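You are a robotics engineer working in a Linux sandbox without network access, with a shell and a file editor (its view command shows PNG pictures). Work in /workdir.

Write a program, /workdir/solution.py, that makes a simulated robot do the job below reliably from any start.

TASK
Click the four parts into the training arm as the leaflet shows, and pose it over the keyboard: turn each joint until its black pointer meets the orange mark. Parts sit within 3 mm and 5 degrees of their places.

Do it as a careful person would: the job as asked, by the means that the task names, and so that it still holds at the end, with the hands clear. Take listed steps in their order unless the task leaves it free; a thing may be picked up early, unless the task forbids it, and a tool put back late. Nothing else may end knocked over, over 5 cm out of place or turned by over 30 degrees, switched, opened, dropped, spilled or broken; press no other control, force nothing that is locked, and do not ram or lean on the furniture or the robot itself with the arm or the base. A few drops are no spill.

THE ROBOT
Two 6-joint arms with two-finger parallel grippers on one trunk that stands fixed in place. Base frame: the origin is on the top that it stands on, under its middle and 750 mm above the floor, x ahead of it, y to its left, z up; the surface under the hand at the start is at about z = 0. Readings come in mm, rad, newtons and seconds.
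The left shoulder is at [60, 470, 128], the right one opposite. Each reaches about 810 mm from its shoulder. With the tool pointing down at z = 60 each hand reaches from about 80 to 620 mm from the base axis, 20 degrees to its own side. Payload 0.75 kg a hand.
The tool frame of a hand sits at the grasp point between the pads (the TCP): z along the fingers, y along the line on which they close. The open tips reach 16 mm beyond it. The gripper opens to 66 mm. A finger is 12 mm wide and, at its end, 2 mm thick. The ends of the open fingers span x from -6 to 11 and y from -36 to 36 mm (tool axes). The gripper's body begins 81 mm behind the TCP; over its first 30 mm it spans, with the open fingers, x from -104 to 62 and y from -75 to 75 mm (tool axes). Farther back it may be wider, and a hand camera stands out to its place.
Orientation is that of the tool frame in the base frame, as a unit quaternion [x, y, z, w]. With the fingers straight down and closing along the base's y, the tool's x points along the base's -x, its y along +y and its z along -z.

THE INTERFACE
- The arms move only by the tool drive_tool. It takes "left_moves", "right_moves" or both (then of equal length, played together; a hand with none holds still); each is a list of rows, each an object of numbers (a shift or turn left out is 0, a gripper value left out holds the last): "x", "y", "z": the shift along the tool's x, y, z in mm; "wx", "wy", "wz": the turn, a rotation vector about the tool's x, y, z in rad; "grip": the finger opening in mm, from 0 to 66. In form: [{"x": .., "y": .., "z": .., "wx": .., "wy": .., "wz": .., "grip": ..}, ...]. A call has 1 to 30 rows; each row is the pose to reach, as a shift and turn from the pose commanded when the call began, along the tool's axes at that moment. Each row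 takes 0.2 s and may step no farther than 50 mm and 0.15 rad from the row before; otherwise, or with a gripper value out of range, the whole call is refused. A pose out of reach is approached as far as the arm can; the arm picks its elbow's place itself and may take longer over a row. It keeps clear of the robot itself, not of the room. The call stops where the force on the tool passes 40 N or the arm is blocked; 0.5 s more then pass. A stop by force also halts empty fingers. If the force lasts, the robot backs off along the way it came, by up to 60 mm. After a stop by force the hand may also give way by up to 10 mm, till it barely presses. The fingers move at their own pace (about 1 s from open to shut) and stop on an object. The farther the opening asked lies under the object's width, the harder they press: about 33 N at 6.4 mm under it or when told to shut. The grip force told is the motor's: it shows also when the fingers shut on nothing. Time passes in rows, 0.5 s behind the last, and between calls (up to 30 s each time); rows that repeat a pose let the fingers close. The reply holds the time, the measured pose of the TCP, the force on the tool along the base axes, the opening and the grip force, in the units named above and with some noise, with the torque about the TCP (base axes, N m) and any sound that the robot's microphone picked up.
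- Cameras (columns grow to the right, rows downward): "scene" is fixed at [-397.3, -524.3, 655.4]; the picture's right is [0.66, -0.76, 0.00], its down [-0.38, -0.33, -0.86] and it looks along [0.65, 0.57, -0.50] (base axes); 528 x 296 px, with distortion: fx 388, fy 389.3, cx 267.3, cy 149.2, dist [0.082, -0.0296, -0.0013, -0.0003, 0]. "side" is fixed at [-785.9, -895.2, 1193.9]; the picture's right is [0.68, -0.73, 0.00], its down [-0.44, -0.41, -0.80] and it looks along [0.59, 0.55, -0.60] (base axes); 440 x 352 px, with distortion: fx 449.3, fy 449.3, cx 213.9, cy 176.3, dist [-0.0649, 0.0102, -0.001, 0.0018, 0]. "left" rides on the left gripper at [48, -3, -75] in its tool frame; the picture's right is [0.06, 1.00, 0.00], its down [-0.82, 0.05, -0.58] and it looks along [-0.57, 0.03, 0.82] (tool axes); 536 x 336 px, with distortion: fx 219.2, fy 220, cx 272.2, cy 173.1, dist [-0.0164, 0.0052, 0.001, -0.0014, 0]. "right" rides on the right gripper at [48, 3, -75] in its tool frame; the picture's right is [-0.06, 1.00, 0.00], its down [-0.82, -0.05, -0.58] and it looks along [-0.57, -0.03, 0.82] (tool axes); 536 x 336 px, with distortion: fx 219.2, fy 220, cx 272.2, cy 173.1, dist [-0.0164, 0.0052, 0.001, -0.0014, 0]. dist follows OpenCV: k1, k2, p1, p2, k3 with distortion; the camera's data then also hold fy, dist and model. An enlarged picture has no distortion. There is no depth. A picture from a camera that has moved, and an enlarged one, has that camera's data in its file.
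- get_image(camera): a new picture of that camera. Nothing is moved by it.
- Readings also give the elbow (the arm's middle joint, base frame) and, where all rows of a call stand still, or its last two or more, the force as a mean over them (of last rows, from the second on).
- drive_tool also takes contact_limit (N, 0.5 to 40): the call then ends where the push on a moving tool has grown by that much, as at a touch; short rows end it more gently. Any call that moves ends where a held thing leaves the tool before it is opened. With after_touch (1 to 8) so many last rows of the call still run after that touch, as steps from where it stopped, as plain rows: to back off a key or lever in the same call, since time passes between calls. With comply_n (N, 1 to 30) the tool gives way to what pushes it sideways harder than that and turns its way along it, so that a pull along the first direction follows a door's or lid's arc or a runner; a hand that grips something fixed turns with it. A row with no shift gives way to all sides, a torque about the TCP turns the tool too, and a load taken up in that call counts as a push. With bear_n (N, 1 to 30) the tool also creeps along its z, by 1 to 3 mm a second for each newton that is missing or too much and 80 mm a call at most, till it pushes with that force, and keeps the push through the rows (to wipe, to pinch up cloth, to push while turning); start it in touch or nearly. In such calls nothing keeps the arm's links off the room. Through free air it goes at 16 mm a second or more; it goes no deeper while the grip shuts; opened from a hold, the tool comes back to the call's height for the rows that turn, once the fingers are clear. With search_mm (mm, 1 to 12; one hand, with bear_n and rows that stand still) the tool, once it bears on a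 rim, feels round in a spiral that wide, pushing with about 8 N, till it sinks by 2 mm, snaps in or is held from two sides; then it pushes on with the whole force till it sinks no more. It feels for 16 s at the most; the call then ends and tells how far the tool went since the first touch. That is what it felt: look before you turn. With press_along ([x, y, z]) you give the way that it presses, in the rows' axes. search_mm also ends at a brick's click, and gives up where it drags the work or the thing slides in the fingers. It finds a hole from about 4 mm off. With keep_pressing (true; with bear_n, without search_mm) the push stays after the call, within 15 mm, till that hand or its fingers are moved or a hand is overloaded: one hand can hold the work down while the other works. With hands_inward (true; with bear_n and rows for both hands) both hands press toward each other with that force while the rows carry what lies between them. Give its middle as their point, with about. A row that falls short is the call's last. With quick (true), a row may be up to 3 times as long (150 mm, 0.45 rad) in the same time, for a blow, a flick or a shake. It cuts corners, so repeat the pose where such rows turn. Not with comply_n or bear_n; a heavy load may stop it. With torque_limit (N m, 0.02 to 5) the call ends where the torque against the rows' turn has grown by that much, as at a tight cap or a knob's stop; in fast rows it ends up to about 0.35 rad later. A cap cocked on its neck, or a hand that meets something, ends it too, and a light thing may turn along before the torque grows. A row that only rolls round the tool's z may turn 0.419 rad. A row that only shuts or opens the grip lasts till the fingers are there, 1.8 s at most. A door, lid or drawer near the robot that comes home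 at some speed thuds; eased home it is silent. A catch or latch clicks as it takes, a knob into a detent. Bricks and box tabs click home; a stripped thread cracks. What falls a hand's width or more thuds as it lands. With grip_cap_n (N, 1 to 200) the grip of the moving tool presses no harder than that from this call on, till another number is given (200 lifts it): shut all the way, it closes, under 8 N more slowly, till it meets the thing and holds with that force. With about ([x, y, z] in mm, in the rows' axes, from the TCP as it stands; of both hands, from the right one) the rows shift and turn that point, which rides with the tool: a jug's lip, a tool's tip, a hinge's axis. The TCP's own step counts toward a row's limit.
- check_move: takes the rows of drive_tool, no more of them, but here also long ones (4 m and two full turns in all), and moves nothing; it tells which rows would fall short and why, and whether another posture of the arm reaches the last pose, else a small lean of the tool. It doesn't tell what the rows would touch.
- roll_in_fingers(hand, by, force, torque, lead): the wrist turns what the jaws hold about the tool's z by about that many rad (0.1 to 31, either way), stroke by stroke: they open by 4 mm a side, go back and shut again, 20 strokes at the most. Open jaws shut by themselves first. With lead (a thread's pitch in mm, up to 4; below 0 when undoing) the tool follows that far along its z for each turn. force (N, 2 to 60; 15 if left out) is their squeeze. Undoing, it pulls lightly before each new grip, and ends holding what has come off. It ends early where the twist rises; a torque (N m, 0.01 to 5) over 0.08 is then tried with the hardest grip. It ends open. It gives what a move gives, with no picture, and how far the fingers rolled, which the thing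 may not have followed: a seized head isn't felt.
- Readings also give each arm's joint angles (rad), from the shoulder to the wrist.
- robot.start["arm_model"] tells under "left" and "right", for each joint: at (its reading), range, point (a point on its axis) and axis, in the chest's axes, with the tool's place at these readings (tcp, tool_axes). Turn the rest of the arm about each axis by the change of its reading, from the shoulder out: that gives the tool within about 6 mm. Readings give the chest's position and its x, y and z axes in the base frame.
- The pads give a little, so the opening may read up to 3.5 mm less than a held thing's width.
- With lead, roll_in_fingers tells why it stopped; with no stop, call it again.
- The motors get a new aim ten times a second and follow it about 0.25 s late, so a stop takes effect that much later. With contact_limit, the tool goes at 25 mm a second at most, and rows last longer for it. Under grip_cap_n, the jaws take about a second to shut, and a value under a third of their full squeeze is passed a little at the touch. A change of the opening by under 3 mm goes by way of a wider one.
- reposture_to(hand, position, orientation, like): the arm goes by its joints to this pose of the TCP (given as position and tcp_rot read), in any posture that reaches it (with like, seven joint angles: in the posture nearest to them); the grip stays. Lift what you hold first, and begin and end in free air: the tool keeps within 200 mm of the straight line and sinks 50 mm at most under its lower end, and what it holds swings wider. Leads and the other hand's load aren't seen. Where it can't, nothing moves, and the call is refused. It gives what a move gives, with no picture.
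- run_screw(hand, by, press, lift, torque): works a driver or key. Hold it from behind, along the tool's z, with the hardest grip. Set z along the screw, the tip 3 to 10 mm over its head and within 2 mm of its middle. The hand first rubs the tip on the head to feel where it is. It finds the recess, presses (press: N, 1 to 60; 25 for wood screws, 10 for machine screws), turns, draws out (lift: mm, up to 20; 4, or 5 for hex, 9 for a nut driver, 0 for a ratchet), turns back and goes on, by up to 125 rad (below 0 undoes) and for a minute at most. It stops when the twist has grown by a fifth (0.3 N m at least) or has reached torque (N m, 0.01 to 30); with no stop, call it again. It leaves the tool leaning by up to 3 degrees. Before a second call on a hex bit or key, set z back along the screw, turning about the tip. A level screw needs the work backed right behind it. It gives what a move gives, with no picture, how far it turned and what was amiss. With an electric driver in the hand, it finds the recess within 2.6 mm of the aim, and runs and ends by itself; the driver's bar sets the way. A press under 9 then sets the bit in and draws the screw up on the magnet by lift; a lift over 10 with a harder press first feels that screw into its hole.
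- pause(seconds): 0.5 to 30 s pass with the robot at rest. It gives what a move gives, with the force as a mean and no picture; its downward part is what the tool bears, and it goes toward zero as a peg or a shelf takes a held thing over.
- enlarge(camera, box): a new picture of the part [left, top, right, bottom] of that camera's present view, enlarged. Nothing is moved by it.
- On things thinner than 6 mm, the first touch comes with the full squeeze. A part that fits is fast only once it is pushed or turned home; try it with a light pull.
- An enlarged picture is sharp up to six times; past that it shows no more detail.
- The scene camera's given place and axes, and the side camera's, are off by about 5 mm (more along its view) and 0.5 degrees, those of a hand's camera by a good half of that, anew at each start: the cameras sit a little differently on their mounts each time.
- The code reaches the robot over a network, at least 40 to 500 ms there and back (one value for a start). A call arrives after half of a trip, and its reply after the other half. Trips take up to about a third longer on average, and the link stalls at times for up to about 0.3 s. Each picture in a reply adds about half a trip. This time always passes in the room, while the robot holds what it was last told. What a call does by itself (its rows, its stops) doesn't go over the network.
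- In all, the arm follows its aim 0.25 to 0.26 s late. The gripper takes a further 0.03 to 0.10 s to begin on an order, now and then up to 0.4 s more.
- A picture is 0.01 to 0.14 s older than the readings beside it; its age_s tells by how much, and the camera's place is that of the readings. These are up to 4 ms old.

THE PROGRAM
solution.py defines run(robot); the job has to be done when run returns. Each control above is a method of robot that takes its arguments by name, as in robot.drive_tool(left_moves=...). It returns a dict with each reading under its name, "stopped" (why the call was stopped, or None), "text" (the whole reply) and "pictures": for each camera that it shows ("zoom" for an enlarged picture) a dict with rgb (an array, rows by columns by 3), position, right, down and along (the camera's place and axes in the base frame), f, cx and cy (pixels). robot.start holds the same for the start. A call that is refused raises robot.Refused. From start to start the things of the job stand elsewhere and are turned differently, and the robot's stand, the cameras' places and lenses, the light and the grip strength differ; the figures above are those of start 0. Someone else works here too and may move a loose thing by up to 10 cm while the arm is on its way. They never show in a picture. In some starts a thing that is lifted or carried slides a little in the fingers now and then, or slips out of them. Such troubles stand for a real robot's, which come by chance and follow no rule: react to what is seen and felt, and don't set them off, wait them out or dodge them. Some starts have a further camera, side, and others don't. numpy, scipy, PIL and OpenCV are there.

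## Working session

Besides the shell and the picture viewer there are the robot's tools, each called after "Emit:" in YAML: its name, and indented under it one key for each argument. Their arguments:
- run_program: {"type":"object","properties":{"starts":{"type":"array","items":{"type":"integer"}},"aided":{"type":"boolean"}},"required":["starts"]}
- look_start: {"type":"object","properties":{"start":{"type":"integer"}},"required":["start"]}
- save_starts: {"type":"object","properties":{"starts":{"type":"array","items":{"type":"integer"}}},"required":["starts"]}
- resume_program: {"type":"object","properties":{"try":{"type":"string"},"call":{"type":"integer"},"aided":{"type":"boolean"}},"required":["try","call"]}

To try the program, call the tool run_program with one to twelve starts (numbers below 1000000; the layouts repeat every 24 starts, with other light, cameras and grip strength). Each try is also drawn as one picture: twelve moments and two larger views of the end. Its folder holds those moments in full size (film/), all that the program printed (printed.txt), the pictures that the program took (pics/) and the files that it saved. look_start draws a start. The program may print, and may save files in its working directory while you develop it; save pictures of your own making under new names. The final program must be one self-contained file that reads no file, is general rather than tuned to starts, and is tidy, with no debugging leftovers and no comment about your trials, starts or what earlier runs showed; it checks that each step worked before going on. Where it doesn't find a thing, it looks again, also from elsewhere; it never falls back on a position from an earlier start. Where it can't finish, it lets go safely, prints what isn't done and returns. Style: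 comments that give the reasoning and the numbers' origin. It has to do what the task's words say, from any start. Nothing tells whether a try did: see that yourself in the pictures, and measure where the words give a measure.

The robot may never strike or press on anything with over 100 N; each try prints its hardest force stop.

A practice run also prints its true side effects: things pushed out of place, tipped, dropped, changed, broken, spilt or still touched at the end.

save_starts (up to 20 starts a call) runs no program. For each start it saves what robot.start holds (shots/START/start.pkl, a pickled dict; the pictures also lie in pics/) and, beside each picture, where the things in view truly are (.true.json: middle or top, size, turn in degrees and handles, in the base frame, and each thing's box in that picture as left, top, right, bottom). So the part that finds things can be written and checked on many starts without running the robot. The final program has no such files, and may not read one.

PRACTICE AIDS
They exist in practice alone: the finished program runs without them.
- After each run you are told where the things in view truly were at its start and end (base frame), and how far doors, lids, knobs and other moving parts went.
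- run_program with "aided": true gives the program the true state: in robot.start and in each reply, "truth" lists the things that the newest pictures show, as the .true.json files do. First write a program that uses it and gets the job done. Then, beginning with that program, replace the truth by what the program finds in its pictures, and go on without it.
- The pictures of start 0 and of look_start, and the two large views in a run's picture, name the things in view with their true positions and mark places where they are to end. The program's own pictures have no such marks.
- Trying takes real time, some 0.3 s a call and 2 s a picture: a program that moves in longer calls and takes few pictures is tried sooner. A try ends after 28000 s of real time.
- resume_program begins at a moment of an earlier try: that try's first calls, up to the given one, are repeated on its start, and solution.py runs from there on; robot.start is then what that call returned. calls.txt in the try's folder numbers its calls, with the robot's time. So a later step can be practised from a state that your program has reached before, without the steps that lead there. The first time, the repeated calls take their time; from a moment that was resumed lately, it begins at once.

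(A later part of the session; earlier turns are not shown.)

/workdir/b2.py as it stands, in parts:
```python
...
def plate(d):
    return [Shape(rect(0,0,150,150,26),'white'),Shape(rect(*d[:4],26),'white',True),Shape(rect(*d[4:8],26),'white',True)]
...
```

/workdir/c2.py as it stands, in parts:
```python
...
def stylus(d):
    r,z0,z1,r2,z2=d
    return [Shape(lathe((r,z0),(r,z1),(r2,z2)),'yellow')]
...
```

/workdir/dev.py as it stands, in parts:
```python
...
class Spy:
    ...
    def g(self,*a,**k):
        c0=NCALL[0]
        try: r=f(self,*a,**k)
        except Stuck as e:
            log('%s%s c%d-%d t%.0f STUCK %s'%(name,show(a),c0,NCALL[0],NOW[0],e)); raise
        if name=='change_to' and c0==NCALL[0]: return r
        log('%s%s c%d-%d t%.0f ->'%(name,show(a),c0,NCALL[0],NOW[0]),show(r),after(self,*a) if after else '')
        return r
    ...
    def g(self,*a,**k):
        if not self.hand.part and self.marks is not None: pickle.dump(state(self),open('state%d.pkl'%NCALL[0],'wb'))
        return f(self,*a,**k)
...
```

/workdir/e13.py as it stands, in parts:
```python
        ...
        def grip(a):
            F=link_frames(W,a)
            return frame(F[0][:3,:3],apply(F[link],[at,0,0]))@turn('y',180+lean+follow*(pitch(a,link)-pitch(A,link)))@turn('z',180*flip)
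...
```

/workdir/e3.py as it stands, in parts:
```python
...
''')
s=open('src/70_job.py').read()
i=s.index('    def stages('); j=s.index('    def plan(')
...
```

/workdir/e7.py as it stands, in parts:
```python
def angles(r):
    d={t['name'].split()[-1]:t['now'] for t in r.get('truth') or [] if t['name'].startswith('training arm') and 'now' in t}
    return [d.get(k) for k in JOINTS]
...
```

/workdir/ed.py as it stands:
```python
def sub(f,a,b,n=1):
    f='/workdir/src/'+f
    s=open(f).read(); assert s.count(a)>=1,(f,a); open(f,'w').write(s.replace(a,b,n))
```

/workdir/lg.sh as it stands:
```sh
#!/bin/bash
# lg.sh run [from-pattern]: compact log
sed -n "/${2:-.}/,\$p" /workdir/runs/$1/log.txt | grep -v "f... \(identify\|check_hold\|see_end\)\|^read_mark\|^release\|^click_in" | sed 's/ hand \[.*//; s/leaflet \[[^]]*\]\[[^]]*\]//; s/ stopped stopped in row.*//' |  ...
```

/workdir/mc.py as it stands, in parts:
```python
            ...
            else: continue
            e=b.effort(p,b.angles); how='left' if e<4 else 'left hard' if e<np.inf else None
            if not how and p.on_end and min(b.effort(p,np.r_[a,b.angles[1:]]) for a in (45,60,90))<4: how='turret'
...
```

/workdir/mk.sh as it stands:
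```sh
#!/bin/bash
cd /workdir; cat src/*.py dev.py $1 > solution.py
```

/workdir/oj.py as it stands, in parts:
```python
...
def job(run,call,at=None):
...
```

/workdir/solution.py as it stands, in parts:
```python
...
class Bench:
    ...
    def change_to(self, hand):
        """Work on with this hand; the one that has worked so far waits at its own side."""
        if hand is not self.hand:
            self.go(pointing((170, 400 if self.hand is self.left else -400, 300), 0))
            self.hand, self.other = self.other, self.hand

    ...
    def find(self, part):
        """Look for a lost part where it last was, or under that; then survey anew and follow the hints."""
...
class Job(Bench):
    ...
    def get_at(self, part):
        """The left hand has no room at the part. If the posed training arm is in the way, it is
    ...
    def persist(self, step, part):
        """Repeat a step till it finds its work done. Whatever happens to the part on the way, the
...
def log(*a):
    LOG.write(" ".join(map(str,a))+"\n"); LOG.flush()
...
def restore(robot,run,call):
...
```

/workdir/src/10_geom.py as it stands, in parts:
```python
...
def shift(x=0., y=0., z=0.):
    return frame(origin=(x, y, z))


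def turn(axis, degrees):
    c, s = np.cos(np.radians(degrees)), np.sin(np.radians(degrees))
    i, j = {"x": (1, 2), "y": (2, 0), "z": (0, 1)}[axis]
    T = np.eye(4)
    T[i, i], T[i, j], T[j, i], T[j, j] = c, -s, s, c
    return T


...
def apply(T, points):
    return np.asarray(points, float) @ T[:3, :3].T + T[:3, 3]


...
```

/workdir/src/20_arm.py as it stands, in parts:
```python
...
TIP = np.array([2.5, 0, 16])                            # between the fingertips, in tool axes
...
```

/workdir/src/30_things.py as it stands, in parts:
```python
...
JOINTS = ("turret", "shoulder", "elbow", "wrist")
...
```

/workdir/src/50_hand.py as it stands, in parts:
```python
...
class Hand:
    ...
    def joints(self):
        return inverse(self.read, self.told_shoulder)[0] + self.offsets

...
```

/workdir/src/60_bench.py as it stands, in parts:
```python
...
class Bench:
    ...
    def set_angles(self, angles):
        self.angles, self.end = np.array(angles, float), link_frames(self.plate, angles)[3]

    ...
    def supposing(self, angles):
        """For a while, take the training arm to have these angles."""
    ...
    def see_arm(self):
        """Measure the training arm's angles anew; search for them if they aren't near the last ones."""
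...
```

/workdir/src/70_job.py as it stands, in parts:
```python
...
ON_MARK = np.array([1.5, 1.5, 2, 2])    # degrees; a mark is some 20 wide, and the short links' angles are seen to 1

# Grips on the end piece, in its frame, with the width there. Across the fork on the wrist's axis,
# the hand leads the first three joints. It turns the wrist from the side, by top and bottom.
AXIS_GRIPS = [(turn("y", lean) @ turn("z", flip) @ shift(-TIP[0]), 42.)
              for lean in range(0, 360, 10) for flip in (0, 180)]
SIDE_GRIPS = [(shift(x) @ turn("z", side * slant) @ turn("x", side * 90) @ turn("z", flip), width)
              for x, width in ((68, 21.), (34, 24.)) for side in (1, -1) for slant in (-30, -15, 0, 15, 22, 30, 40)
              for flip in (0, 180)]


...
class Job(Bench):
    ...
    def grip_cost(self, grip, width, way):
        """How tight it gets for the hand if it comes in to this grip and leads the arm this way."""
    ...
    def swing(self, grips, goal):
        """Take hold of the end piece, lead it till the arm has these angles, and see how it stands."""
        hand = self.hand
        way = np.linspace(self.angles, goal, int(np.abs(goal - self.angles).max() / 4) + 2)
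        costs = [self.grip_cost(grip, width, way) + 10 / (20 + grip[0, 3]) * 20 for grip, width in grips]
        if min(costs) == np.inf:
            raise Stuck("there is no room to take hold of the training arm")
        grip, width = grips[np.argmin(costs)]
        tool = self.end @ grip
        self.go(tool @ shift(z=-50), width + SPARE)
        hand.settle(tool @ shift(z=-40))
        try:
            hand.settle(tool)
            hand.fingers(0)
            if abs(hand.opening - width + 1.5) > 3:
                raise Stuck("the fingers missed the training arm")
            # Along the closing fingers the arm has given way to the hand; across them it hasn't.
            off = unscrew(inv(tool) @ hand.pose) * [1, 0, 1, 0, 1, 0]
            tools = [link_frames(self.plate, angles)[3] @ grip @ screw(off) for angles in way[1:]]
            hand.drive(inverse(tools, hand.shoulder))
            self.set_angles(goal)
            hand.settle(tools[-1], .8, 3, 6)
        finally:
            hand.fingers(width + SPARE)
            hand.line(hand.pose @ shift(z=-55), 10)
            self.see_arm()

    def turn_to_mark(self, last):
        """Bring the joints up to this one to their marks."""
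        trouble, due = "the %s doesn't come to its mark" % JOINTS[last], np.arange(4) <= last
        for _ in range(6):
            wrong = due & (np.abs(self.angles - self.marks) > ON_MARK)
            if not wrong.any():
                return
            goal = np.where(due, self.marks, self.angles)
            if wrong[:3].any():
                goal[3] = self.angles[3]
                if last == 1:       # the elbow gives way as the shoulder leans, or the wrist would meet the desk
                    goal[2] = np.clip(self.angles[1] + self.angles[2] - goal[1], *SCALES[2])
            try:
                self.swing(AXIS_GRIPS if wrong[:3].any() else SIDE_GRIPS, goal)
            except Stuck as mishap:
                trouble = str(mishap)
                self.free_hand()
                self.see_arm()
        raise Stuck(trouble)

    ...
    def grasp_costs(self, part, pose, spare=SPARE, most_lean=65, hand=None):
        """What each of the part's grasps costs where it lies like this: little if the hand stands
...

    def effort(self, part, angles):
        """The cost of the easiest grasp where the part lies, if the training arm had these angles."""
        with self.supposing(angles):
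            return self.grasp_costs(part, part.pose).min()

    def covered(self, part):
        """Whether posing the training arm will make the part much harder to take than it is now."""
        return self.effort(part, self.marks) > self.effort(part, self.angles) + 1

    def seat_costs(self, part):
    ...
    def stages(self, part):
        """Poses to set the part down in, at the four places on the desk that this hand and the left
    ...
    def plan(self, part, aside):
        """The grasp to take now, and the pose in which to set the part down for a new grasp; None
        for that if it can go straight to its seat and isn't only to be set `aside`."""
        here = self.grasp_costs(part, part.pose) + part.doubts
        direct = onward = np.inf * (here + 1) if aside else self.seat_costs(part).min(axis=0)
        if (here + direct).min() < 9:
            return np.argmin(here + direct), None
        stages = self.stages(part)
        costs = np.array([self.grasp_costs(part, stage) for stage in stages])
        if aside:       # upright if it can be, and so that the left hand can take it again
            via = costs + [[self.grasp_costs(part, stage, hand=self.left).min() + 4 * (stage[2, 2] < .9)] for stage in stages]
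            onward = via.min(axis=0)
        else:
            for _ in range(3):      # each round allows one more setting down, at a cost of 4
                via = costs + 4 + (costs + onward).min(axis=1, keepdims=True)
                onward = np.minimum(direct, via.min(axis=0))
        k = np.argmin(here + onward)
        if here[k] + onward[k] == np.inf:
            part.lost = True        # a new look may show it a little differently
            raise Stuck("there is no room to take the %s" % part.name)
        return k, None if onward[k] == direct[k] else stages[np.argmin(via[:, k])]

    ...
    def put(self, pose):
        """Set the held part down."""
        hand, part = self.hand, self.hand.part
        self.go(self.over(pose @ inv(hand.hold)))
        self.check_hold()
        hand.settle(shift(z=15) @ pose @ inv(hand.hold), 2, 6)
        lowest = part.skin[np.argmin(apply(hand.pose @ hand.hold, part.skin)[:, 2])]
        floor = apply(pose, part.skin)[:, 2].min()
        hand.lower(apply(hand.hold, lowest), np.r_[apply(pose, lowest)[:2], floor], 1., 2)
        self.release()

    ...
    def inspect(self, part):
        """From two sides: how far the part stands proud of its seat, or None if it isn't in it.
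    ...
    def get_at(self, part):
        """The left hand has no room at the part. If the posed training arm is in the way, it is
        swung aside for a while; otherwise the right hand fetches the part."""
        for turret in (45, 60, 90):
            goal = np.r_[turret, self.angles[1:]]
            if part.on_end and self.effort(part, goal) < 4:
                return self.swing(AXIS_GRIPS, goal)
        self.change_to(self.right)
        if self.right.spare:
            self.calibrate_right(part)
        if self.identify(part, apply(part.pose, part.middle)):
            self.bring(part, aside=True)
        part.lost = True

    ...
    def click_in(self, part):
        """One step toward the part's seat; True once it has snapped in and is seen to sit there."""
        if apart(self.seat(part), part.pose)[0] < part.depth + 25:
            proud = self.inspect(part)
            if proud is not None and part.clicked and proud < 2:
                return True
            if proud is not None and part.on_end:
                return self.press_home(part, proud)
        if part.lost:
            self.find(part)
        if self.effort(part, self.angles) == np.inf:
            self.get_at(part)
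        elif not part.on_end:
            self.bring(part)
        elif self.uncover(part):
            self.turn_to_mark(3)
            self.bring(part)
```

```bash
cd /workdir; cat > q5.py <<'EOF'
from oj import *
b=job('045_start11',200); lamp=b.parts[2]
print('effort now/posed', b.effort(lamp,b.angles), b.effort(lamp,b.marks))
b=job('045_start11',164); lamp=b.parts[2]
print('effort now/posed', b.effort(lamp,b.angles), b.effort(lamp,b.marks))
SG=[(shift(x) @ turn("z", side * slant) @ turn("x", side * 90) @ turn("z", flip)@shift(z=-back), width,(x,side,slant,flip,back))
              for x, width,back in ((68, 21.,0), (84,21.,0),(34, 24.,0),(70,21.,22),(71,21.,24)) for side in (1, -1) for slant in (-30, -15, 0, 15, 22, 30, 40)
              for flip in (0, 180)]
AG=[(g,w,(l,f)) for (g,w),(l,f) in zip(AXIS_GRIPS,product(range(0,360,10),(0,180)))]
for y0 in (210,260):
    b=job('045_start1015',107); h=b.hand
    b.plate=shift(170,y0); b.rack=b.plate@shift(60,-155)
    a0=np.array([90,2.5,45,-38.]) if y0==260 else np.array([90,0,45,-45.])
    b.set_angles(a0)
    for p in b.parts: p.lost=True; p.seated=False
    radio,bat,lamp,sty=b.parts; radio.seated=bat.seated=True
    def sw(name,grips,goal):
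        goal=np.array(goal,float)
        way=np.linspace(b.angles,goal,int(np.abs(goal-b.angles).max()/4)+2)
        c=np.array([b.grip_cost(g,w,way) for g,w,_ in grips]); old=c+[200/(20+g[0,3]) for g,_,_ in grips]
        print(y0,name,'old',grips[old.argmin()][2],'%.2f'%c[old.argmin()],'| plain',[(grips[k][2],round(float(c[k]),2)) for k in np.argsort(c)[:5]])
        b.set_angles(goal)
    a=a0.copy(); a[0]=15; sw('turret',AG,a)
    a[2]=np.clip(a[1]+a[2]-60,-75,45); a[1]=60; sw('shoulder',AG,a)
    a[2]=-45; sw('elbow',AG,a)
    a[3]=-15; sw('wrist',SG,a)
    lamp.seated=True; sw('lamp ax',AG,a+[1,1,1,0]); sw('lamp side',SG,a+[0,0,0,3])
    sty.seated=True; sw('sty ax',AG,a+[1,1,1,0]); sw('sty side',SG,a+[0,0,0,-3])
EOF
time python3 q5.py
```

```text
effort now/posed 0.4750584617073387 1.498166713186306
effort now/posed 0.518093551772196 3.5302816381858144
210 turret old (190, 0) 2.47 | plain [((190, 180), 2.47), ((190, 0), 2.47), ((200, 180), 2.72), ((200, 0), 2.72), ((210, 0), 2.97)]
210 shoulder old (190, 0) 2.47 | plain [((190, 180), 2.47), ((190, 0), 2.47), ((200, 180), 2.72), ((200, 0), 2.72), ((210, 180), 2.97)]
210 elbow old (190, 0) 2.45 | plain [((200, 180), 2.45), ((190, 180), 2.45), ((190, 0), 2.45), ((200, 0), 2.45), ((210, 180), 2.6)]
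210 wrist old (84, 1, 0, 0, 0) 4.75 | plain [((34, 1, -30, 0, 0), 4.29), ((34, 1, -15, 0, 0), 4.38), ((34, 1, -15, 180, 0), 4.38), ((34, 1, 0, 0, 0), 4.47), ((71, 1, -15, 0, 24), 4.66)]
210 lamp ax old (180, 0) 2.25 | plain [((180, 0), 2.25), ((180, 180), 2.25), ((170, 180), 2.45), ((170, 0), 2.45), ((190, 0), 2.5)]
210 lamp side old (84, 1, 22, 0, 0) 4.75 | plain [((84, 1, 22, 0, 0), 4.75), ((84, 1, -15, 0, 0), 9.81), ((84, 1, 15, 180, 0), 10.12), ((84, 1, 15, 0, 0), 10.12), ((71, 1, 15, 0, 24), 11.9)]
210 sty ax old (180, 0) 2.28 | plain [((180, 0), 2.28), ((180, 180), 2.28), ((170, 180), 2.41), ((170, 0), 2.41), ((190, 180), 2.53)]
210 sty side old (71, 1, 15, 0, 24) 11.91 | plain [((71, 1, 15, 0, 24), 11.91), ((68, 1, -30, 0, 0), inf), ((68, 1, -15, 0, 0), inf), ((68, 1, -30, 180, 0), inf), ((68, 1, 0, 0, 0), inf)]
260 turret old (190, 0) 2.71 | plain [((190, 0), 2.71), ((190, 180), 2.71), ((200, 0), 2.96), ((200, 180), 2.96), ((210, 180), 4.77)]
260 shoulder old (190, 0) 2.71 | plain [((190, 180), 2.71), ((190, 0), 2.71), ((200, 180), 2.96), ((210, 180), 4.11), ((0, 0), inf)]
260 elbow old (190, 0) 2.46 | plain [((190, 180), 2.46), ((190, 0), 2.46), ((200, 180), 2.57), ((210, 180), 3.7), ((0, 0), inf)]
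260 wrist old (84, 1, 0, 0, 0) 4.75 | plain [((34, 1, -30, 0, 0), 4.33), ((34, 1, -15, 0, 0), 4.4), ((34, 1, -15, 180, 0), 4.4), ((34, 1, 0, 0, 0), 4.47), ((71, 1, -15, 0, 24), 4.68)]
260 lamp ax old (180, 0) 2.25 | plain [((180, 180), 2.25), ((180, 0), 2.25), ((170, 180), 2.45), ((170, 0), 2.45), ((190, 180), 2.5)]
260 lamp side old (84, 1, 22, 0, 0) 4.75 | plain [((84, 1, 22, 0, 0), 4.75), ((84, 1, -15, 0, 0), 9.81), ((84, 1, 15, 180, 0), 10.12), ((84, 1, 15, 0, 0), 10.12), ((71, 1, 15, 0, 24), 11.9)]
260 sty ax old (180, 0) 2.28 | plain [((180, 180), 2.28), ((180, 0), 2.28), ((170, 0), 2.41), ((170, 180), 2.41), ((190, 180), 2.53)]
260 sty side old (71, 1, 15, 0, 24) 11.91 | plain [((71, 1, 15, 0, 24), 11.91), ((68, 1, -30, 0, 0), inf), ((68, 1, -15, 0, 0), inf), ((68, 1, -30, 180, 0), inf), ((68, 1, 0, 0, 0), inf)]
real	0m17.172s
user	0m16.775s
sys	0m0.344s
```

```bash
cd /workdir; python3 - <<'EOF'
from ed import sub
f='70_job.py'
sub(f,'''# Grips on the end piece, in its frame, with the width there. Across the fork on the wrist's axis,
# the hand leads the first three joints. It turns the wrist from the side, by top and bottom.
AXIS_GRIPS = [(turn("y", lean) @ turn("z", flip) @ shift(-TIP[0]), 42.)
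              for lean in range(0, 360, 10) for flip in (0, 180)]
SIDE_GRIPS = [(shift(x) @ turn("z", side * slant) @ turn("x", side * 90) @ turn("z", flip), width)
              for x, width in ((68, 21.), (34, 24.)) for side in (1, -1) for slant in (-30, -15, 0, 15, 22, 30, 40)
              for flip in (0, 180)]
''','''# Grips on the end piece: the tool's pose in its frame, the width there and a cost that ranks them.
# Across the fork on the wrist's axis, the hand leads the first three joints. It turns the wrist from
# the side, by top and bottom: between the sockets, beyond the lamp, at the fork, or by the very
# edge between lamp and stylus.
AXIS_GRIPS = [(turn("y", lean) @ turn("z", flip) @ shift(-TIP[0]), 42., flip / 180)
              for lean in range(0, 360, 10) for flip in (0, 180)]
SIDE_GRIPS = [(shift(x) @ turn("z", side * slant) @ turn("x", side * 90) @ turn("z", flip) @ shift(z=-back), width, 1.5 * k)
              for k, (x, width, back) in enumerate(((68, 21., 0), (84, 21., 0), (34, 24., 0), (71, 21., 24)))
              for side in (1, -1) for slant in (-30, -15, 0, 15, 22, 30, 40) for flip in (0, 180)]
''')
sub(f,'''costs = [self.grip_cost(grip, width, way) + 10 / (20 + grip[0, 3]) * 20 for grip, width in grips]''','''costs = [self.grip_cost(grip, width, way) + rank for grip, width, rank in grips]''')
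sub(f,'''grip, width = grips[np.argmin(costs)]''','''grip, width, _ = grips[np.argmin(costs)]''')
sub(f,'''        """Bring the joints up to this one to their marks."""
        trouble, due = "the %s doesn't come to its mark" % JOINTS[last], np.arange(4) <= last
        for _ in range(6):
            wrong = due & (np.abs(self.angles - self.marks) > ON_MARK)''','''        """Bring the joints up to this one to their marks. Once the end piece carries parts it is
        harder to hold, and is taken again only if a pointer is clearly off."""
        trouble, due = "the %s doesn't come to its mark" % JOINTS[last], np.arange(4) <= last
        within = ON_MARK * (1.5 if any(part.on_end and part.seated for part in self.parts) else 1)
        for _ in range(6):
            wrong = due & (np.abs(self.angles - self.marks) > within)''')
sub(f,'''    def effort(self, part, angles):
        """The cost of the easiest grasp where the part lies, if the training arm had these angles."""
        with self.supposing(angles):
            return self.grasp_costs(part, part.pose).min()

    def covered(self, part):
        """Whether posing the training arm will make the part much harder to take than it is now."""
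        return self.effort(part, self.marks) > self.effort(part, self.angles) + 1
''','''    def effort(self, part, pose, angles):
        """The cost of the left hand's easiest grasp, if the part lay so and the training arm had these
        angles. It is .5 in the open, and over 2 where the hand has to lean by 45 degrees."""
        with self.supposing(angles):
            return self.grasp_costs(part, pose, hand=self.left).min()

    def covered(self, part):
        """Whether posing the training arm will make the part hard to take, and much harder than now."""
        return self.effort(part, part.pose, self.marks) > max(2, self.effort(part, part.pose, self.angles) + 1)
''')
sub(f,'''        if aside:       # upright if it can be, and so that the left hand can take it again
            via = costs + [[self.grasp_costs(part, stage, hand=self.left).min() + 4 * (stage[2, 2] < .9)] for stage in stages]
''','''        if aside:       # upright if it can be, and easy to take again when its turn comes
            then = self.marks if part.on_end else self.angles
            via = costs + [[2 * self.effort(part, stage, then) + 4 * (stage[2, 2] < .9)] for stage in stages]
''')
sub(f,'if part.on_end and self.effort(part, goal) < 4:','if part.on_end and self.effort(part, part.pose, goal) < 4:')
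sub(f,'if self.effort(part, self.angles) == np.inf:','if self.effort(part, part.pose, self.angles) == np.inf:')
EOF
sed -i 's/b.effort(p,/b.effort(p,p.pose,/g' mc.py
cat > q6.py <<'EOF'
from oj import *
import time
b=job('045_start11',164); lamp=b.parts[2]
t=time.time(); k,st=b.plan(lamp,True); print(k,st[:3,3],time.time()-t, b.effort(lamp,st,b.marks), b.effort(lamp,st,b.angles))
for y0 in (160,210,260):
    b=job('045_start11',164); lamp=b.parts[2]; d=shift(0,y0-210)
    b.plate=d@b.plate; b.rack=d@b.rack; b.set_angles(b.angles)
    for p in b.parts: p.pose=d@p.pose
    S=b.stages(lamp); print(y0,[ (s[:2,3].round().tolist(), round(b.effort(lamp,s,b.marks),2)) for s in S[::24]])
    k,st=b.plan(lamp,True); print(k,st[:3,3])
EOF
python3 q6.py; cat e4.py; ls runs/045_start10/state* | sed 's/.*state//' | sort -n | tr '\n' ' '; grep -n "^plan\|^swing\|^persist" runs/045_start10/log.txt | cut -c1-90
```

```text
1511 [166.78 -29.25   0.  ] 17.391330242156982 0.4689331770222712 0.4689331770222712
160 [([137.0, -109.0], np.float64(0.5)), ([345.0, 341.0], np.float64(0.47)), ([76.0, 280.0], np.float64(0.47)), ([286.0, 311.0], np.float64(0.47))]
1511 [ 75.65 280.47   0.  ]
210 [([345.0, 391.0], np.float64(0.47)), ([167.0, -29.0], np.float64(0.47)), ([137.0, -89.0], np.float64(0.47)), ([376.0, 301.0], np.float64(1.56))]
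1511 [166.78 -29.25   0.  ]
260 [([167.0, 21.0], np.float64(0.47)), ([76.0, 140.0], np.float64(0.47)), ([345.0, 441.0], np.float64(0.47)), ([137.0, -39.0], np.float64(0.47))]
1511 [166.78  20.75   0.  ]
from ed import sub
sub('20_arm.py','''        local = np.abs((points - self.pose[:3, 3]) @ self.pose[:3, :3])
        if self.drum:
            local[..., 0], local[..., 2] = np.hypot(local[..., 0], local[..., 2]), 0
        over = local - self.half
        return norm(np.maximum(over, 0), axis=-1) + np.minimum(over.max(axis=-1), 0)
''','''        """How far outside these points are; below 0 inside."""
        local = np.abs(self.back[:3, :3] @ np.reshape(points, (-1, 3)).T + self.back[:3, 3:])
        if self.drum:
            local[0], local[2] = np.hypot(local[0], local[2]), 0
        over = local - self.half[:, None]
        return (norm(np.maximum(over, 0), axis=0) + np.minimum(over.max(axis=0), 0)).reshape(np.shape(points)[:-1])
''')
sub('20_arm.py','''        self.pose = pose @ shift(*(low + high) / 2)
''','''        self.pose = pose @ shift(*(low + high) / 2)
        self.back = inv(self.pose)
''')
84.pkl 106.pkl 113.pkl 141.pkl 146.pkl 160.pkl 166.pkl 185.pkl 190.pkl 199.pkl 204.pkl 222.pkl 228.pkl 307.pkl 313.pkl 330.pkl 335.pkl 340.pkl 396.pkl 402.pkl 411.pkl 418.pkl 423.pkl 52:plan(radio, False) c84-84 t220 -> (67, None) hand [125.5 -30.3  98.1] y31.0 t133.5 g66.
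67:persist(., radio) c84-113 t278 -> None hand [104.9 127.5 111. ] y-105.0 t149.2 g65.8
68:plan(battery, False) c113-113 t278 -> (57, None) hand [104.9 127.5 111. ] y-105.0 t149.
83:persist(., battery) c113-146 t341 -> None hand [ 93.3 214.9 110.3] y-120.9 t148.3 g66.0
85:persist(., signal) c146-146 t341 -> None hand [ 93.3 214.9 110.3] y-120.9 t148.3 g66.0
90:swing(.., [ 15.    0.1  44.6 -44.6]) c146-166 t382 -> None hand [169.9 277.1 320. ] y14
95:swing(.., [ 15.   60.  -14.4 -43.7]) c166-190 t425 -> None hand [315.8 170.7 253.1] y-1
100:swing(.., [ 15.   60.  -45.  -43.6]) c190-204 t453 -> None hand [364.3 357.6 301.1] y1
105:swing(.., [ 15.  60. -45. -15.]) c204-228 t498 -> None hand [295.  288.6 300.4] y165.0
107:plan(signal, False) c228-228 t498 -> (936, None) hand [295.  288.6 300.4] y165.0 t153.
141:persist(., signal) c228-335 t653 -> None hand [420.  274.9 226.5] y-164.9 t149.1 g66.0
145:plan(stylus, False) c340-340 t662 -> (649, None) hand [365.  358.  299.4] y105.1 t154.
174:persist(., stylus) c340-418 t796 -> None hand [466.2 214.5 182.1] y75.5 t121.0 g66.0
```

View /workdir/runs/045_start11/film.png

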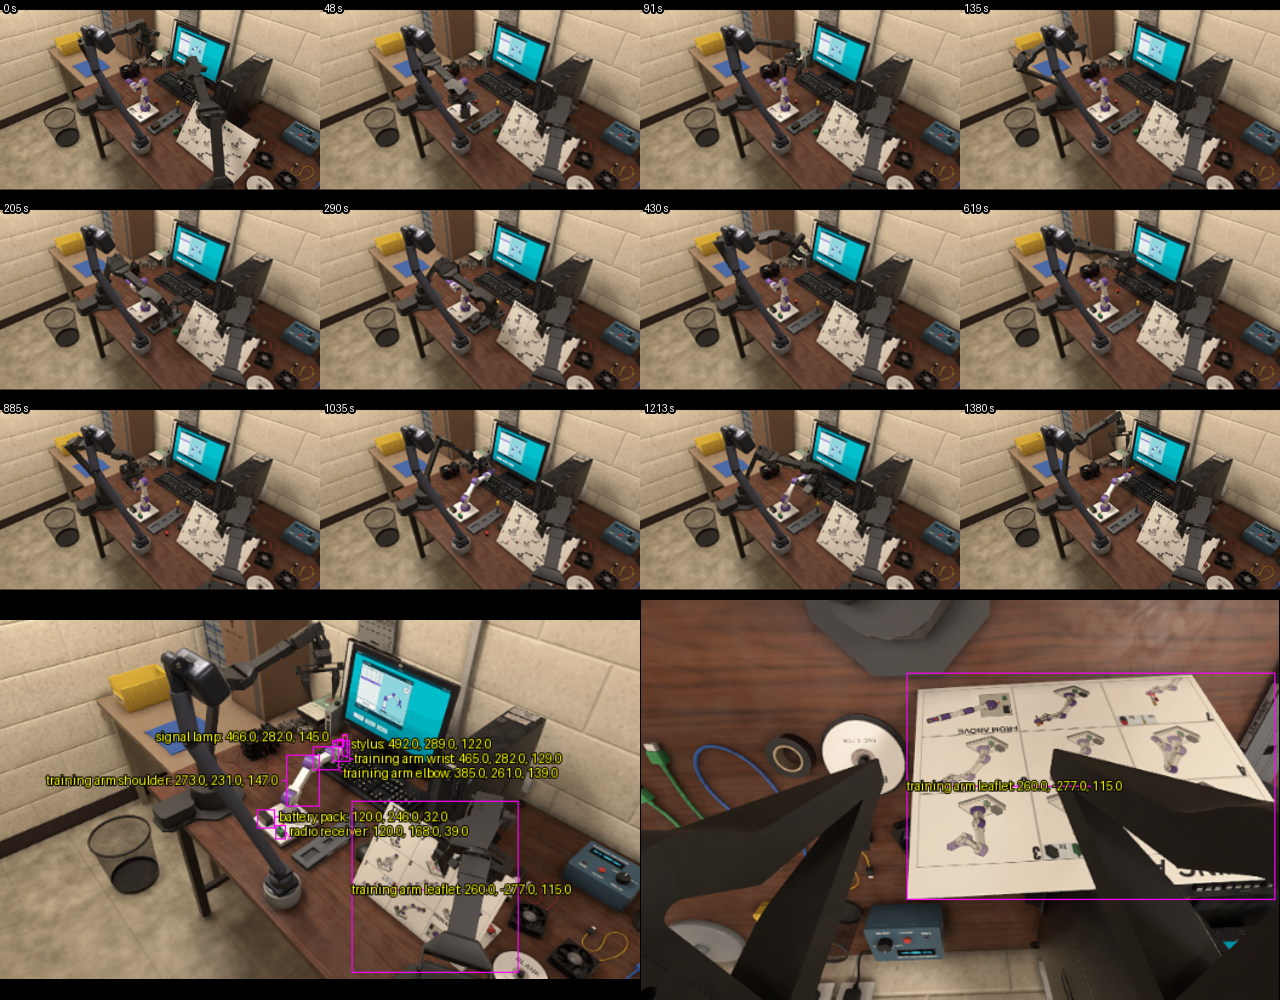

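```bash
cd /workdir; cat > x1.py <<'EOF'
def _run(robot):
    job=restore(robot.r,'045_start10',113); radio,battery,lamp,stylus=job.parts
    job.get_at(battery)
    job.persist(job.click_in,battery)
    # the lamp too, by the right hand
    job.change_to(job.left)
    _e=job.effort; n=[0]
    def once(part,pose,angles):
        if pose is part.pose and n[0]<3: n[0]+=1; return np.inf
        return _e(part,pose,angles)
    job.effort=once
    try: job.get_at(lamp)
    except Stuck as e: log('STUCK',e)
    job.change_to(job.left); job.find(lamp)
EOF
./mk.sh x1.py; python3 -c "import ast;ast.parse(open('solution.py').read())"; sed -n 110,116p runs/045_start10/calls.txt | cut -c1-150
```

```text
110 271.8 s enlarge
111 276.5 s drive_tool
112 277.5 s drive_tool
113 277.6 s enlarge
114 282.7 s drive_tool
115 284.7 s drive_tool
116 285.8 s drive_tool
```

Emit:
resume_program:
  try: "045_start10"
  call: 113
  aided: true

```text
start 10: the program ran to its end; ended at 659 s after 159 calls; force stops 0; side effects: none; picture: runs/046_start10/film.png
truly, at the start (base frame, mm): battery pack middle [67.0, -70.0, 18.0], turned 112.0 degrees; radio receiver middle [303.0, 183.0, 25.0], turned 33.0 degrees; signal lamp middle [383.0, 19.0, 16.0], turned 159.0 degrees; stylus middle [297.0, 51.0, 63.0], turned 4.0 degrees; usb stick middle [372.0, -192.0, 154.0], turned -177.0 degrees; disc tray middle [451.0, -214.0, 262.0], slid to 0.0 (shut 0.0, open 130.0); right mouse button middle [318.0, -73.0, 23.0], slid to -0.0 (shut 0.0, open 1.0); scroll wheel middle [325.0, -59.0, 22.0], turned to -0.0 degrees (shut 0.0, open 360.0); left mouse button middle [322.0, -44.0, 23.0], slid to -0.0 (shut 0.0, open 1.0); training arm shoulder middle [192.0, 210.0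, 196.0], turned to 0.0 degrees (shut -30.0, open 75.0); mouse middle [295.0, -55.0, 18.0], turned -98.0 degrees; training arm elbow middle [192.0, 274.0, 166.0], turned to 45.0 degrees (shut -75.0, open 45.0); training arm wrist middle [192.0, 348.0, 145.0], turned to -45.0 degrees (shut -75.0, open 75.0); keypad enter key middle [479.0, 2.0, 21.0], slid to -0.0 (shut 0.0, open 4.0); keypad point key middle [469.0, 21.0, 20.0], slid to -0.0 (shut 0.0, open 4.0); keypad three key middle [488.0, 21.0, 22.0], slid to -0.0 (shut 0.0, open 4.0)
truly, at the end (base frame, mm): battery pack middle [120.0, 246.0, 32.0], turned 90.0 degrees; radio receiver middle [120.0, 168.0, 39.0], turned -91.0 degrees; signal lamp middle [130.0, -29.0, 16.0], turned -90.0 degrees; stylus middle [297.0, 51.0, 63.0], turned 4.0 degrees; arm kit rack middle [198.0, 44.0, 40.0], turned 4.0 degrees; mouse middle [295.0, -55.0, 18.0], turned -98.0 degrees; left mouse button middle [322.0, -44.0, 23.0], slid to -0.0 (shut 0.0, open 1.0); right mouse button middle [318.0, -73.0, 23.0], slid to -0.0 (shut 0.0, open 1.0); training arm turret middle [192.0, 210.0, 68.0], turned to 90.0 degrees (shut -45.0, open 135.0); training arm shoulder middle [192.0, 210.0, 196.0], turned to 0.1 degrees (shut -30.0, open 75.0); usb stick middle [372.0, -192.0, 154.0], turned -177.0 degrees; training arm middle [170.0, 210.0, 13.0], turned -90.0 degrees; training arm leaflet middle [265.0, -285.0, 115.0], turned -90.0 degrees; training arm elbow middle [192.0, 274.0, 166.0], turned to 45.0 degrees (shut -75.0, open 45.0); keypad zero key middle [468.0, 49.0, 20.0], slid to -0.0 (shut 0.0, open 4.0); right arrow key middle [467.0, 83.0, 20.0], slid to -0.0 (shut 0.0, open 4.0)
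truly, parts that move: disc tray slides from 0 (shut) to 130 (open) mm: 0 at the start, 0 to 0 on the way, 0 at the end; right mouse button slides from 0 (shut) to 1 (open) mm: -0 at the start, -0 to -0 on the way, -0 at the end; scroll wheel turns from 0 (shut) to 360 (open) degrees: -0 at the start, -0 to -0 on the way, -0 at the end; left mouse button slides from 0 (shut) to 1 (open) mm: -0 at the start, -0 to -0 on the way, -0 at the end; training arm shoulder turns from -30 (shut) to 75 (open) degrees: 0 at the start, 0 to 0.1 on the way, 0.1 at the end; training arm elbow turns from -75 (shut) to 45 (open) degrees: 45 at the start, 45 to 45 on the way, 45 at the end; training arm wrist turns from -75 (shut) to 75 (open) degrees: -45 at the start, -45 to -44.9 on the way, -44.9 at the end; keypad enter key slides from 0 (shut) to 4 (open) mm: -0 at the start, -0 to -0 on the way, -0 at the end
```

```bash
cd /workdir; ./lg.sh 046_start10 . 170
```

```text
change_to(.) c115-117 t284 -> None
  slab ([168. 228.   0.] y0.0 t0.0, 0.32)
  slab ([165. 222.   0.] y0.0 t0.0, 0.28)
  slab ([162. 222.   0.] y0.0 t0.0, 0.28)
  slab ([162. 222.   0.] y0.0 t0.0, 0.28)
  slab ([162. 222.   0.] y0.0 t0.0, 0.28)
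  slab ([165. 213.   0.] y-3.0 t0.0, 0.31)
  f001 calibrate 0.77 [172.56, 207.6, -0.3] [3, 4, 5, 6]
  f002 calibrate 0.87 [172.43, 208.18, -0.36, 87.76, -0.2, 44.76, -44.56] [4, 5, 6, 7]
  f003 calibrate 0.87 [171.71, 209.31, -0.34, 87.6, -0.16, 44.9, -44.56] [5, 6, 7, 8]
  f004 calibrate 0.86 [171.51, 209.18, -0.39, 88.12, -0.16, 44.86, -44.56] [6, 7, 8, 9]
  f005 calibrate 0.87 [171.79, 209.11, -0.4, 88.21, -0.23, 44.84, -44.56] [7, 8, 9, 10]
  f006 calibrate 0.86 [171.77, 209.11, -0.41, 88.19, -0.16, 44.82, -44.56] [8, 9, 10, 11]
calibrate_right(battery) c117-147 t372 -> None
identify(battery, [ 62.6 -70.1  18.2]) c147-155 t398 -> True [ 62.7 -70.4   0.4] y111.8 t0.6 | pack [67.0, -70.0, 18.0][112.0, 0]
plan(battery, True) c155-155 t398 -> (358, [124.7 -90.6   0. ] y30.0 t0.0)
  f014 pick 0.73 [-0.15, 0.6, -0.43, 0.03, 0.05, -0.26] [15]
check_hold() c164-165 t433 -> None [ 4.9  0.3 28.1] y180.0 t174.1
pick(battery, 358) c155-165 t433 -> True
check_hold() c166-167 t437 -> None [ 4.8  0.5 28.1] y-179.9 t174.4
   !! c185 short 27 mm 3.9 deg; q0 [1.43, 0.23, 1.99, -0.12, 0.83, 1.0] goal [1.43, 0.14, 1.91, -0.11, 1.0, 0.97] now [1.44, 0.17, 1.95, -0.11, 1.0, 0.99] 
put([124.7 -90.6   0. ] y30.0 t0.0) c165-185 t464 -> None
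get_at(battery) c115-185 t464 -> None
change_to(.) c185-186 t468 -> None
identify(battery, [124.9 -91.2  18. ]) c186-193 t485 -> True [127.2 -97.3   0.1] y34.1 t1.1 | pack [132.0, -97.0, 18.0][34.0, 0]
plan(battery, False) c193-193 t485 -> (85, None)
  f026 pick 0.81 [-0.12, -0.09, -0.05, -0.03, 0.1, 0.16] [21]
   !! c206 short 22 mm 2.5 deg; q0 [-1.56, 0.6, 1.44, 0.45, 0.72, -0.85] goal [-1.56, 0.51, 1.36, 0.38, 0.88, -0.76] now [-1.55, 0.54, 1.37, 0.37, 0.87, -0.75] 
check_hold() c206-207 t508 -> None [14.8 -0.4 30.6] y89.6 t150.0
pick(battery, 85) c193-207 t508 -> True
check_hold() c209-210 t515 -> None [15.  -0.4 30.6] y89.6 t149.9
   ** t526.9 heard: snap
   ** t526.9
press_in(battery, [0. 0. 0.] y0.0 t0.0) c207-218 t530 -> None
  f031 inspect 0.83 [-0.51, -0.02, 0.24, 0.22, 0.63, 0.39] [24, 25]
inspect(battery) c218-222 t536 -> 0.24
persist(., battery) c185-222 t536 -> None
change_to(.) c222-224 t542 -> None
identify(signal, [378.5  18.7  17.1]) c224-231 t556 -> True [378.5  18.4  -0. ] y68.9 t1.5 | lamp [383.0, 19.0, 16.0][159.0, 0]
plan(signal, True) c231-231 t556 -> (1228, [124.8 -30.6   0. ] y180.0 t0.0)
  f038 pick 0.65 [-0.13, -0.49, -0.11, 0.02, 0.12, -0.03] [29]
check_hold() c249-250 t603 -> None [ 1.7 -0.2 22.2] y-60.5 t168.7
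pick(signal, 1228) c231-250 t603 -> True
check_hold() c253-254 t616 -> None [ 1.7 -0.2 22.2] y-60.5 t168.6
put([124.8 -30.6   0. ] y180.0 t0.0) c250-261 t629 -> None
get_at(signal) c222-261 t629 -> None
change_to(.) c261-263 t635 -> None
identify(signal, [125.2 -30.6  18.1]) c263-272 t659 -> True [124.9 -29.9  -0.1] y89.4 t0.9 | lamp [130.0, -29.0, 16.0][-90.0, 0]
real 306 s pack [120.0, 246.0, 32.0][90.0, 1] receiver [120.0, 168.0, 39.0][-91.0, 0] lamp [130.0, -29.0, 16.0][-90.0, 0] stylus [297.0, 51.0, 63.0][4.0, 0] turret [90.0]
```

View /workdir/runs/046_start10/film.png

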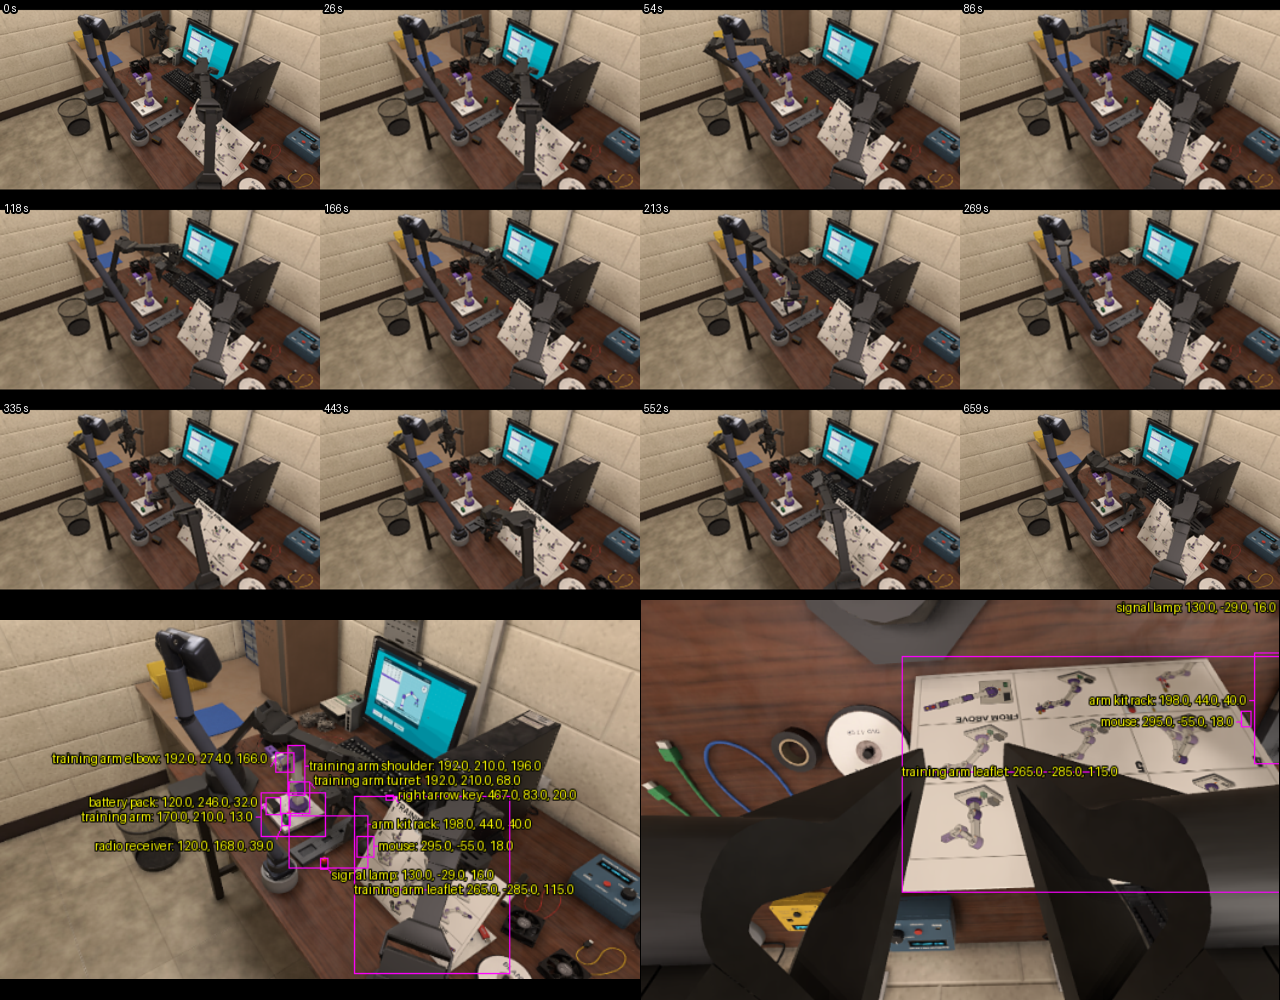

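```bash
cd /workdir; python3 - <<'EOF'
from ed import sub
sub('70_job.py','''        floor = apply(pose, part.skin)[:, 2].min()
''','''        floor = apply(pose, part.skin)[:, 2].min() + .5     # heights are seen to about that; it isn't to be pressed on
''')
EOF
cat > x2.py <<'EOF'
def _run(robot):
    job=restore(robot.r,'045_start10',228); radio,battery,lamp,stylus=job.parts
    job.get_at(lamp)
    job.persist(job.click_in,lamp); job.see_arm()
    def trim(d):
        m=job.marks.copy()
        for marks in (m+d,m):
            job.marks=marks
            try: job.turn_to_mark(3)
            except Stuck as e: log('STUCK',e)
    trim(np.array([0,0,0,6.]))
    job.persist(job.click_in,stylus); job.see_arm()
    trim(np.array([0,0,0,-6.])); trim(np.array([4,-4,4,0.]))
    for p in (lamp,stylus): job.inspect(p)
EOF
./mk.sh x2.py
```

```text
(no output)
```

Emit:
resume_program:
  try: "045_start10"
  call: 228
  aided: true

```text
start 10: the program ran to its end; ended at 1235 s after 438 calls; force stops 0; side effects: none; picture: runs/047_start10/film.png
truly, at the start (base frame, mm): battery pack middle [67.0, -70.0, 18.0], turned 112.0 degrees; radio receiver middle [303.0, 183.0, 25.0], turned 33.0 degrees; signal lamp middle [383.0, 19.0, 16.0], turned 159.0 degrees; stylus middle [297.0, 51.0, 63.0], turned 4.0 degrees; usb stick middle [372.0, -192.0, 154.0], turned -177.0 degrees; disc tray middle [451.0, -214.0, 262.0], slid to 0.0 (shut 0.0, open 130.0); right mouse button middle [318.0, -73.0, 23.0], slid to -0.0 (shut 0.0, open 1.0); scroll wheel middle [325.0, -59.0, 22.0], turned to -0.0 degrees (shut 0.0, open 360.0); left mouse button middle [322.0, -44.0, 23.0], slid to -0.0 (shut 0.0, open 1.0); training arm shoulder middle [192.0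, 210.0, 196.0], turned to 0.0 degrees (shut -30.0, open 75.0); mouse middle [295.0, -55.0, 18.0], turned -98.0 degrees; training arm elbow middle [192.0, 274.0, 166.0], turned to 45.0 degrees (shut -75.0, open 45.0); training arm wrist middle [192.0, 348.0, 145.0], turned to -45.0 degrees (shut -75.0, open 75.0); keypad enter key middle [479.0, 2.0, 21.0], slid to -0.0 (shut 0.0, open 4.0); keypad point key middle [469.0, 21.0, 20.0], slid to -0.0 (shut 0.0, open 4.0); keypad three key middle [488.0, 21.0, 22.0], slid to -0.0 (shut 0.0, open 4.0)
truly, at the end (base frame, mm): battery pack middle [120.0, 246.0, 32.0], turned -91.0 degrees; radio receiver middle [119.0, 168.0, 39.0], turned -91.0 degrees; signal lamp middle [465.0, 281.0, 144.0], turned -166.0 degrees; stylus middle [492.0, 288.0, 121.0], turned -66.0 degrees; training arm wrist middle [464.0, 280.0, 129.0], turned to -14.2 degrees (shut -75.0, open 75.0); training arm elbow middle [385.0, 260.0, 139.0], turned to -44.5 degrees (shut -75.0, open 45.0); period key middle [483.0, 216.0, 22.0], slid to -0.0 (shut 0.0, open 4.0); slash key middle [484.0, 197.0, 22.0], slid to -0.0 (shut 0.0, open 4.0); semicolon key middle [502.0, 207.0, 23.0], slid to -0.0 (shut 0.0, open 4.0); letter l key middle [502.0, 226.0, 23.0], slid to -0.0 (shut 0.0, open 4.0); comma key middle [483.0, 235.0, 22.0], slid to -0.0 (shut 0.0, open 4.0); right system key middle [465.0, 199.0, 20.0], slid to -0.0 (shut 0.0, open 4.0); right alt key middle [464.0, 223.0, 20.0], slid to -0.0 (shut 0.0, open 4.0); quote key middle [503.0, 188.0, 23.0], slid to -0.0 (shut 0.0, open 4.0); letter p key middle [521.0, 213.0, 24.0], slid to -0.0 (shut 0.0, open 4.0); letter k key middle [502.0, 245.0, 23.0], slid to -0.0 (shut 0.0, open 4.0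)
truly, parts that move: disc tray slides from 0 (shut) to 130 (open) mm: 0 at the start, 0 to 0 on the way, 0 at the end; right mouse button slides from 0 (shut) to 1 (open) mm: -0 at the start, -0 to -0 on the way, -0 at the end; scroll wheel turns from 0 (shut) to 360 (open) degrees: -0 at the start, -0 to -0 on the way, -0 at the end; left mouse button slides from 0 (shut) to 1 (open) mm: -0 at the start, -0 to -0 on the way, -0 at the end; training arm shoulder turns from -30 (shut) to 75 (open) degrees: 0 at the start, 0 to 61.2 on the way, 60.6 at the end; training arm elbow turns from -75 (shut) to 45 (open) degrees: 45 at the start, -45.3 to 45 on the way, -44.5 at the end; training arm wrist turns from -75 (shut) to 75 (open) degrees: -45 at the start, -45.2 to -10 on the way, -14.2 at the end; keypad enter key slides from 0 (shut) to 4 (open) mm: -0 at the start, -0 to -0 on the way, -0 at the end
```

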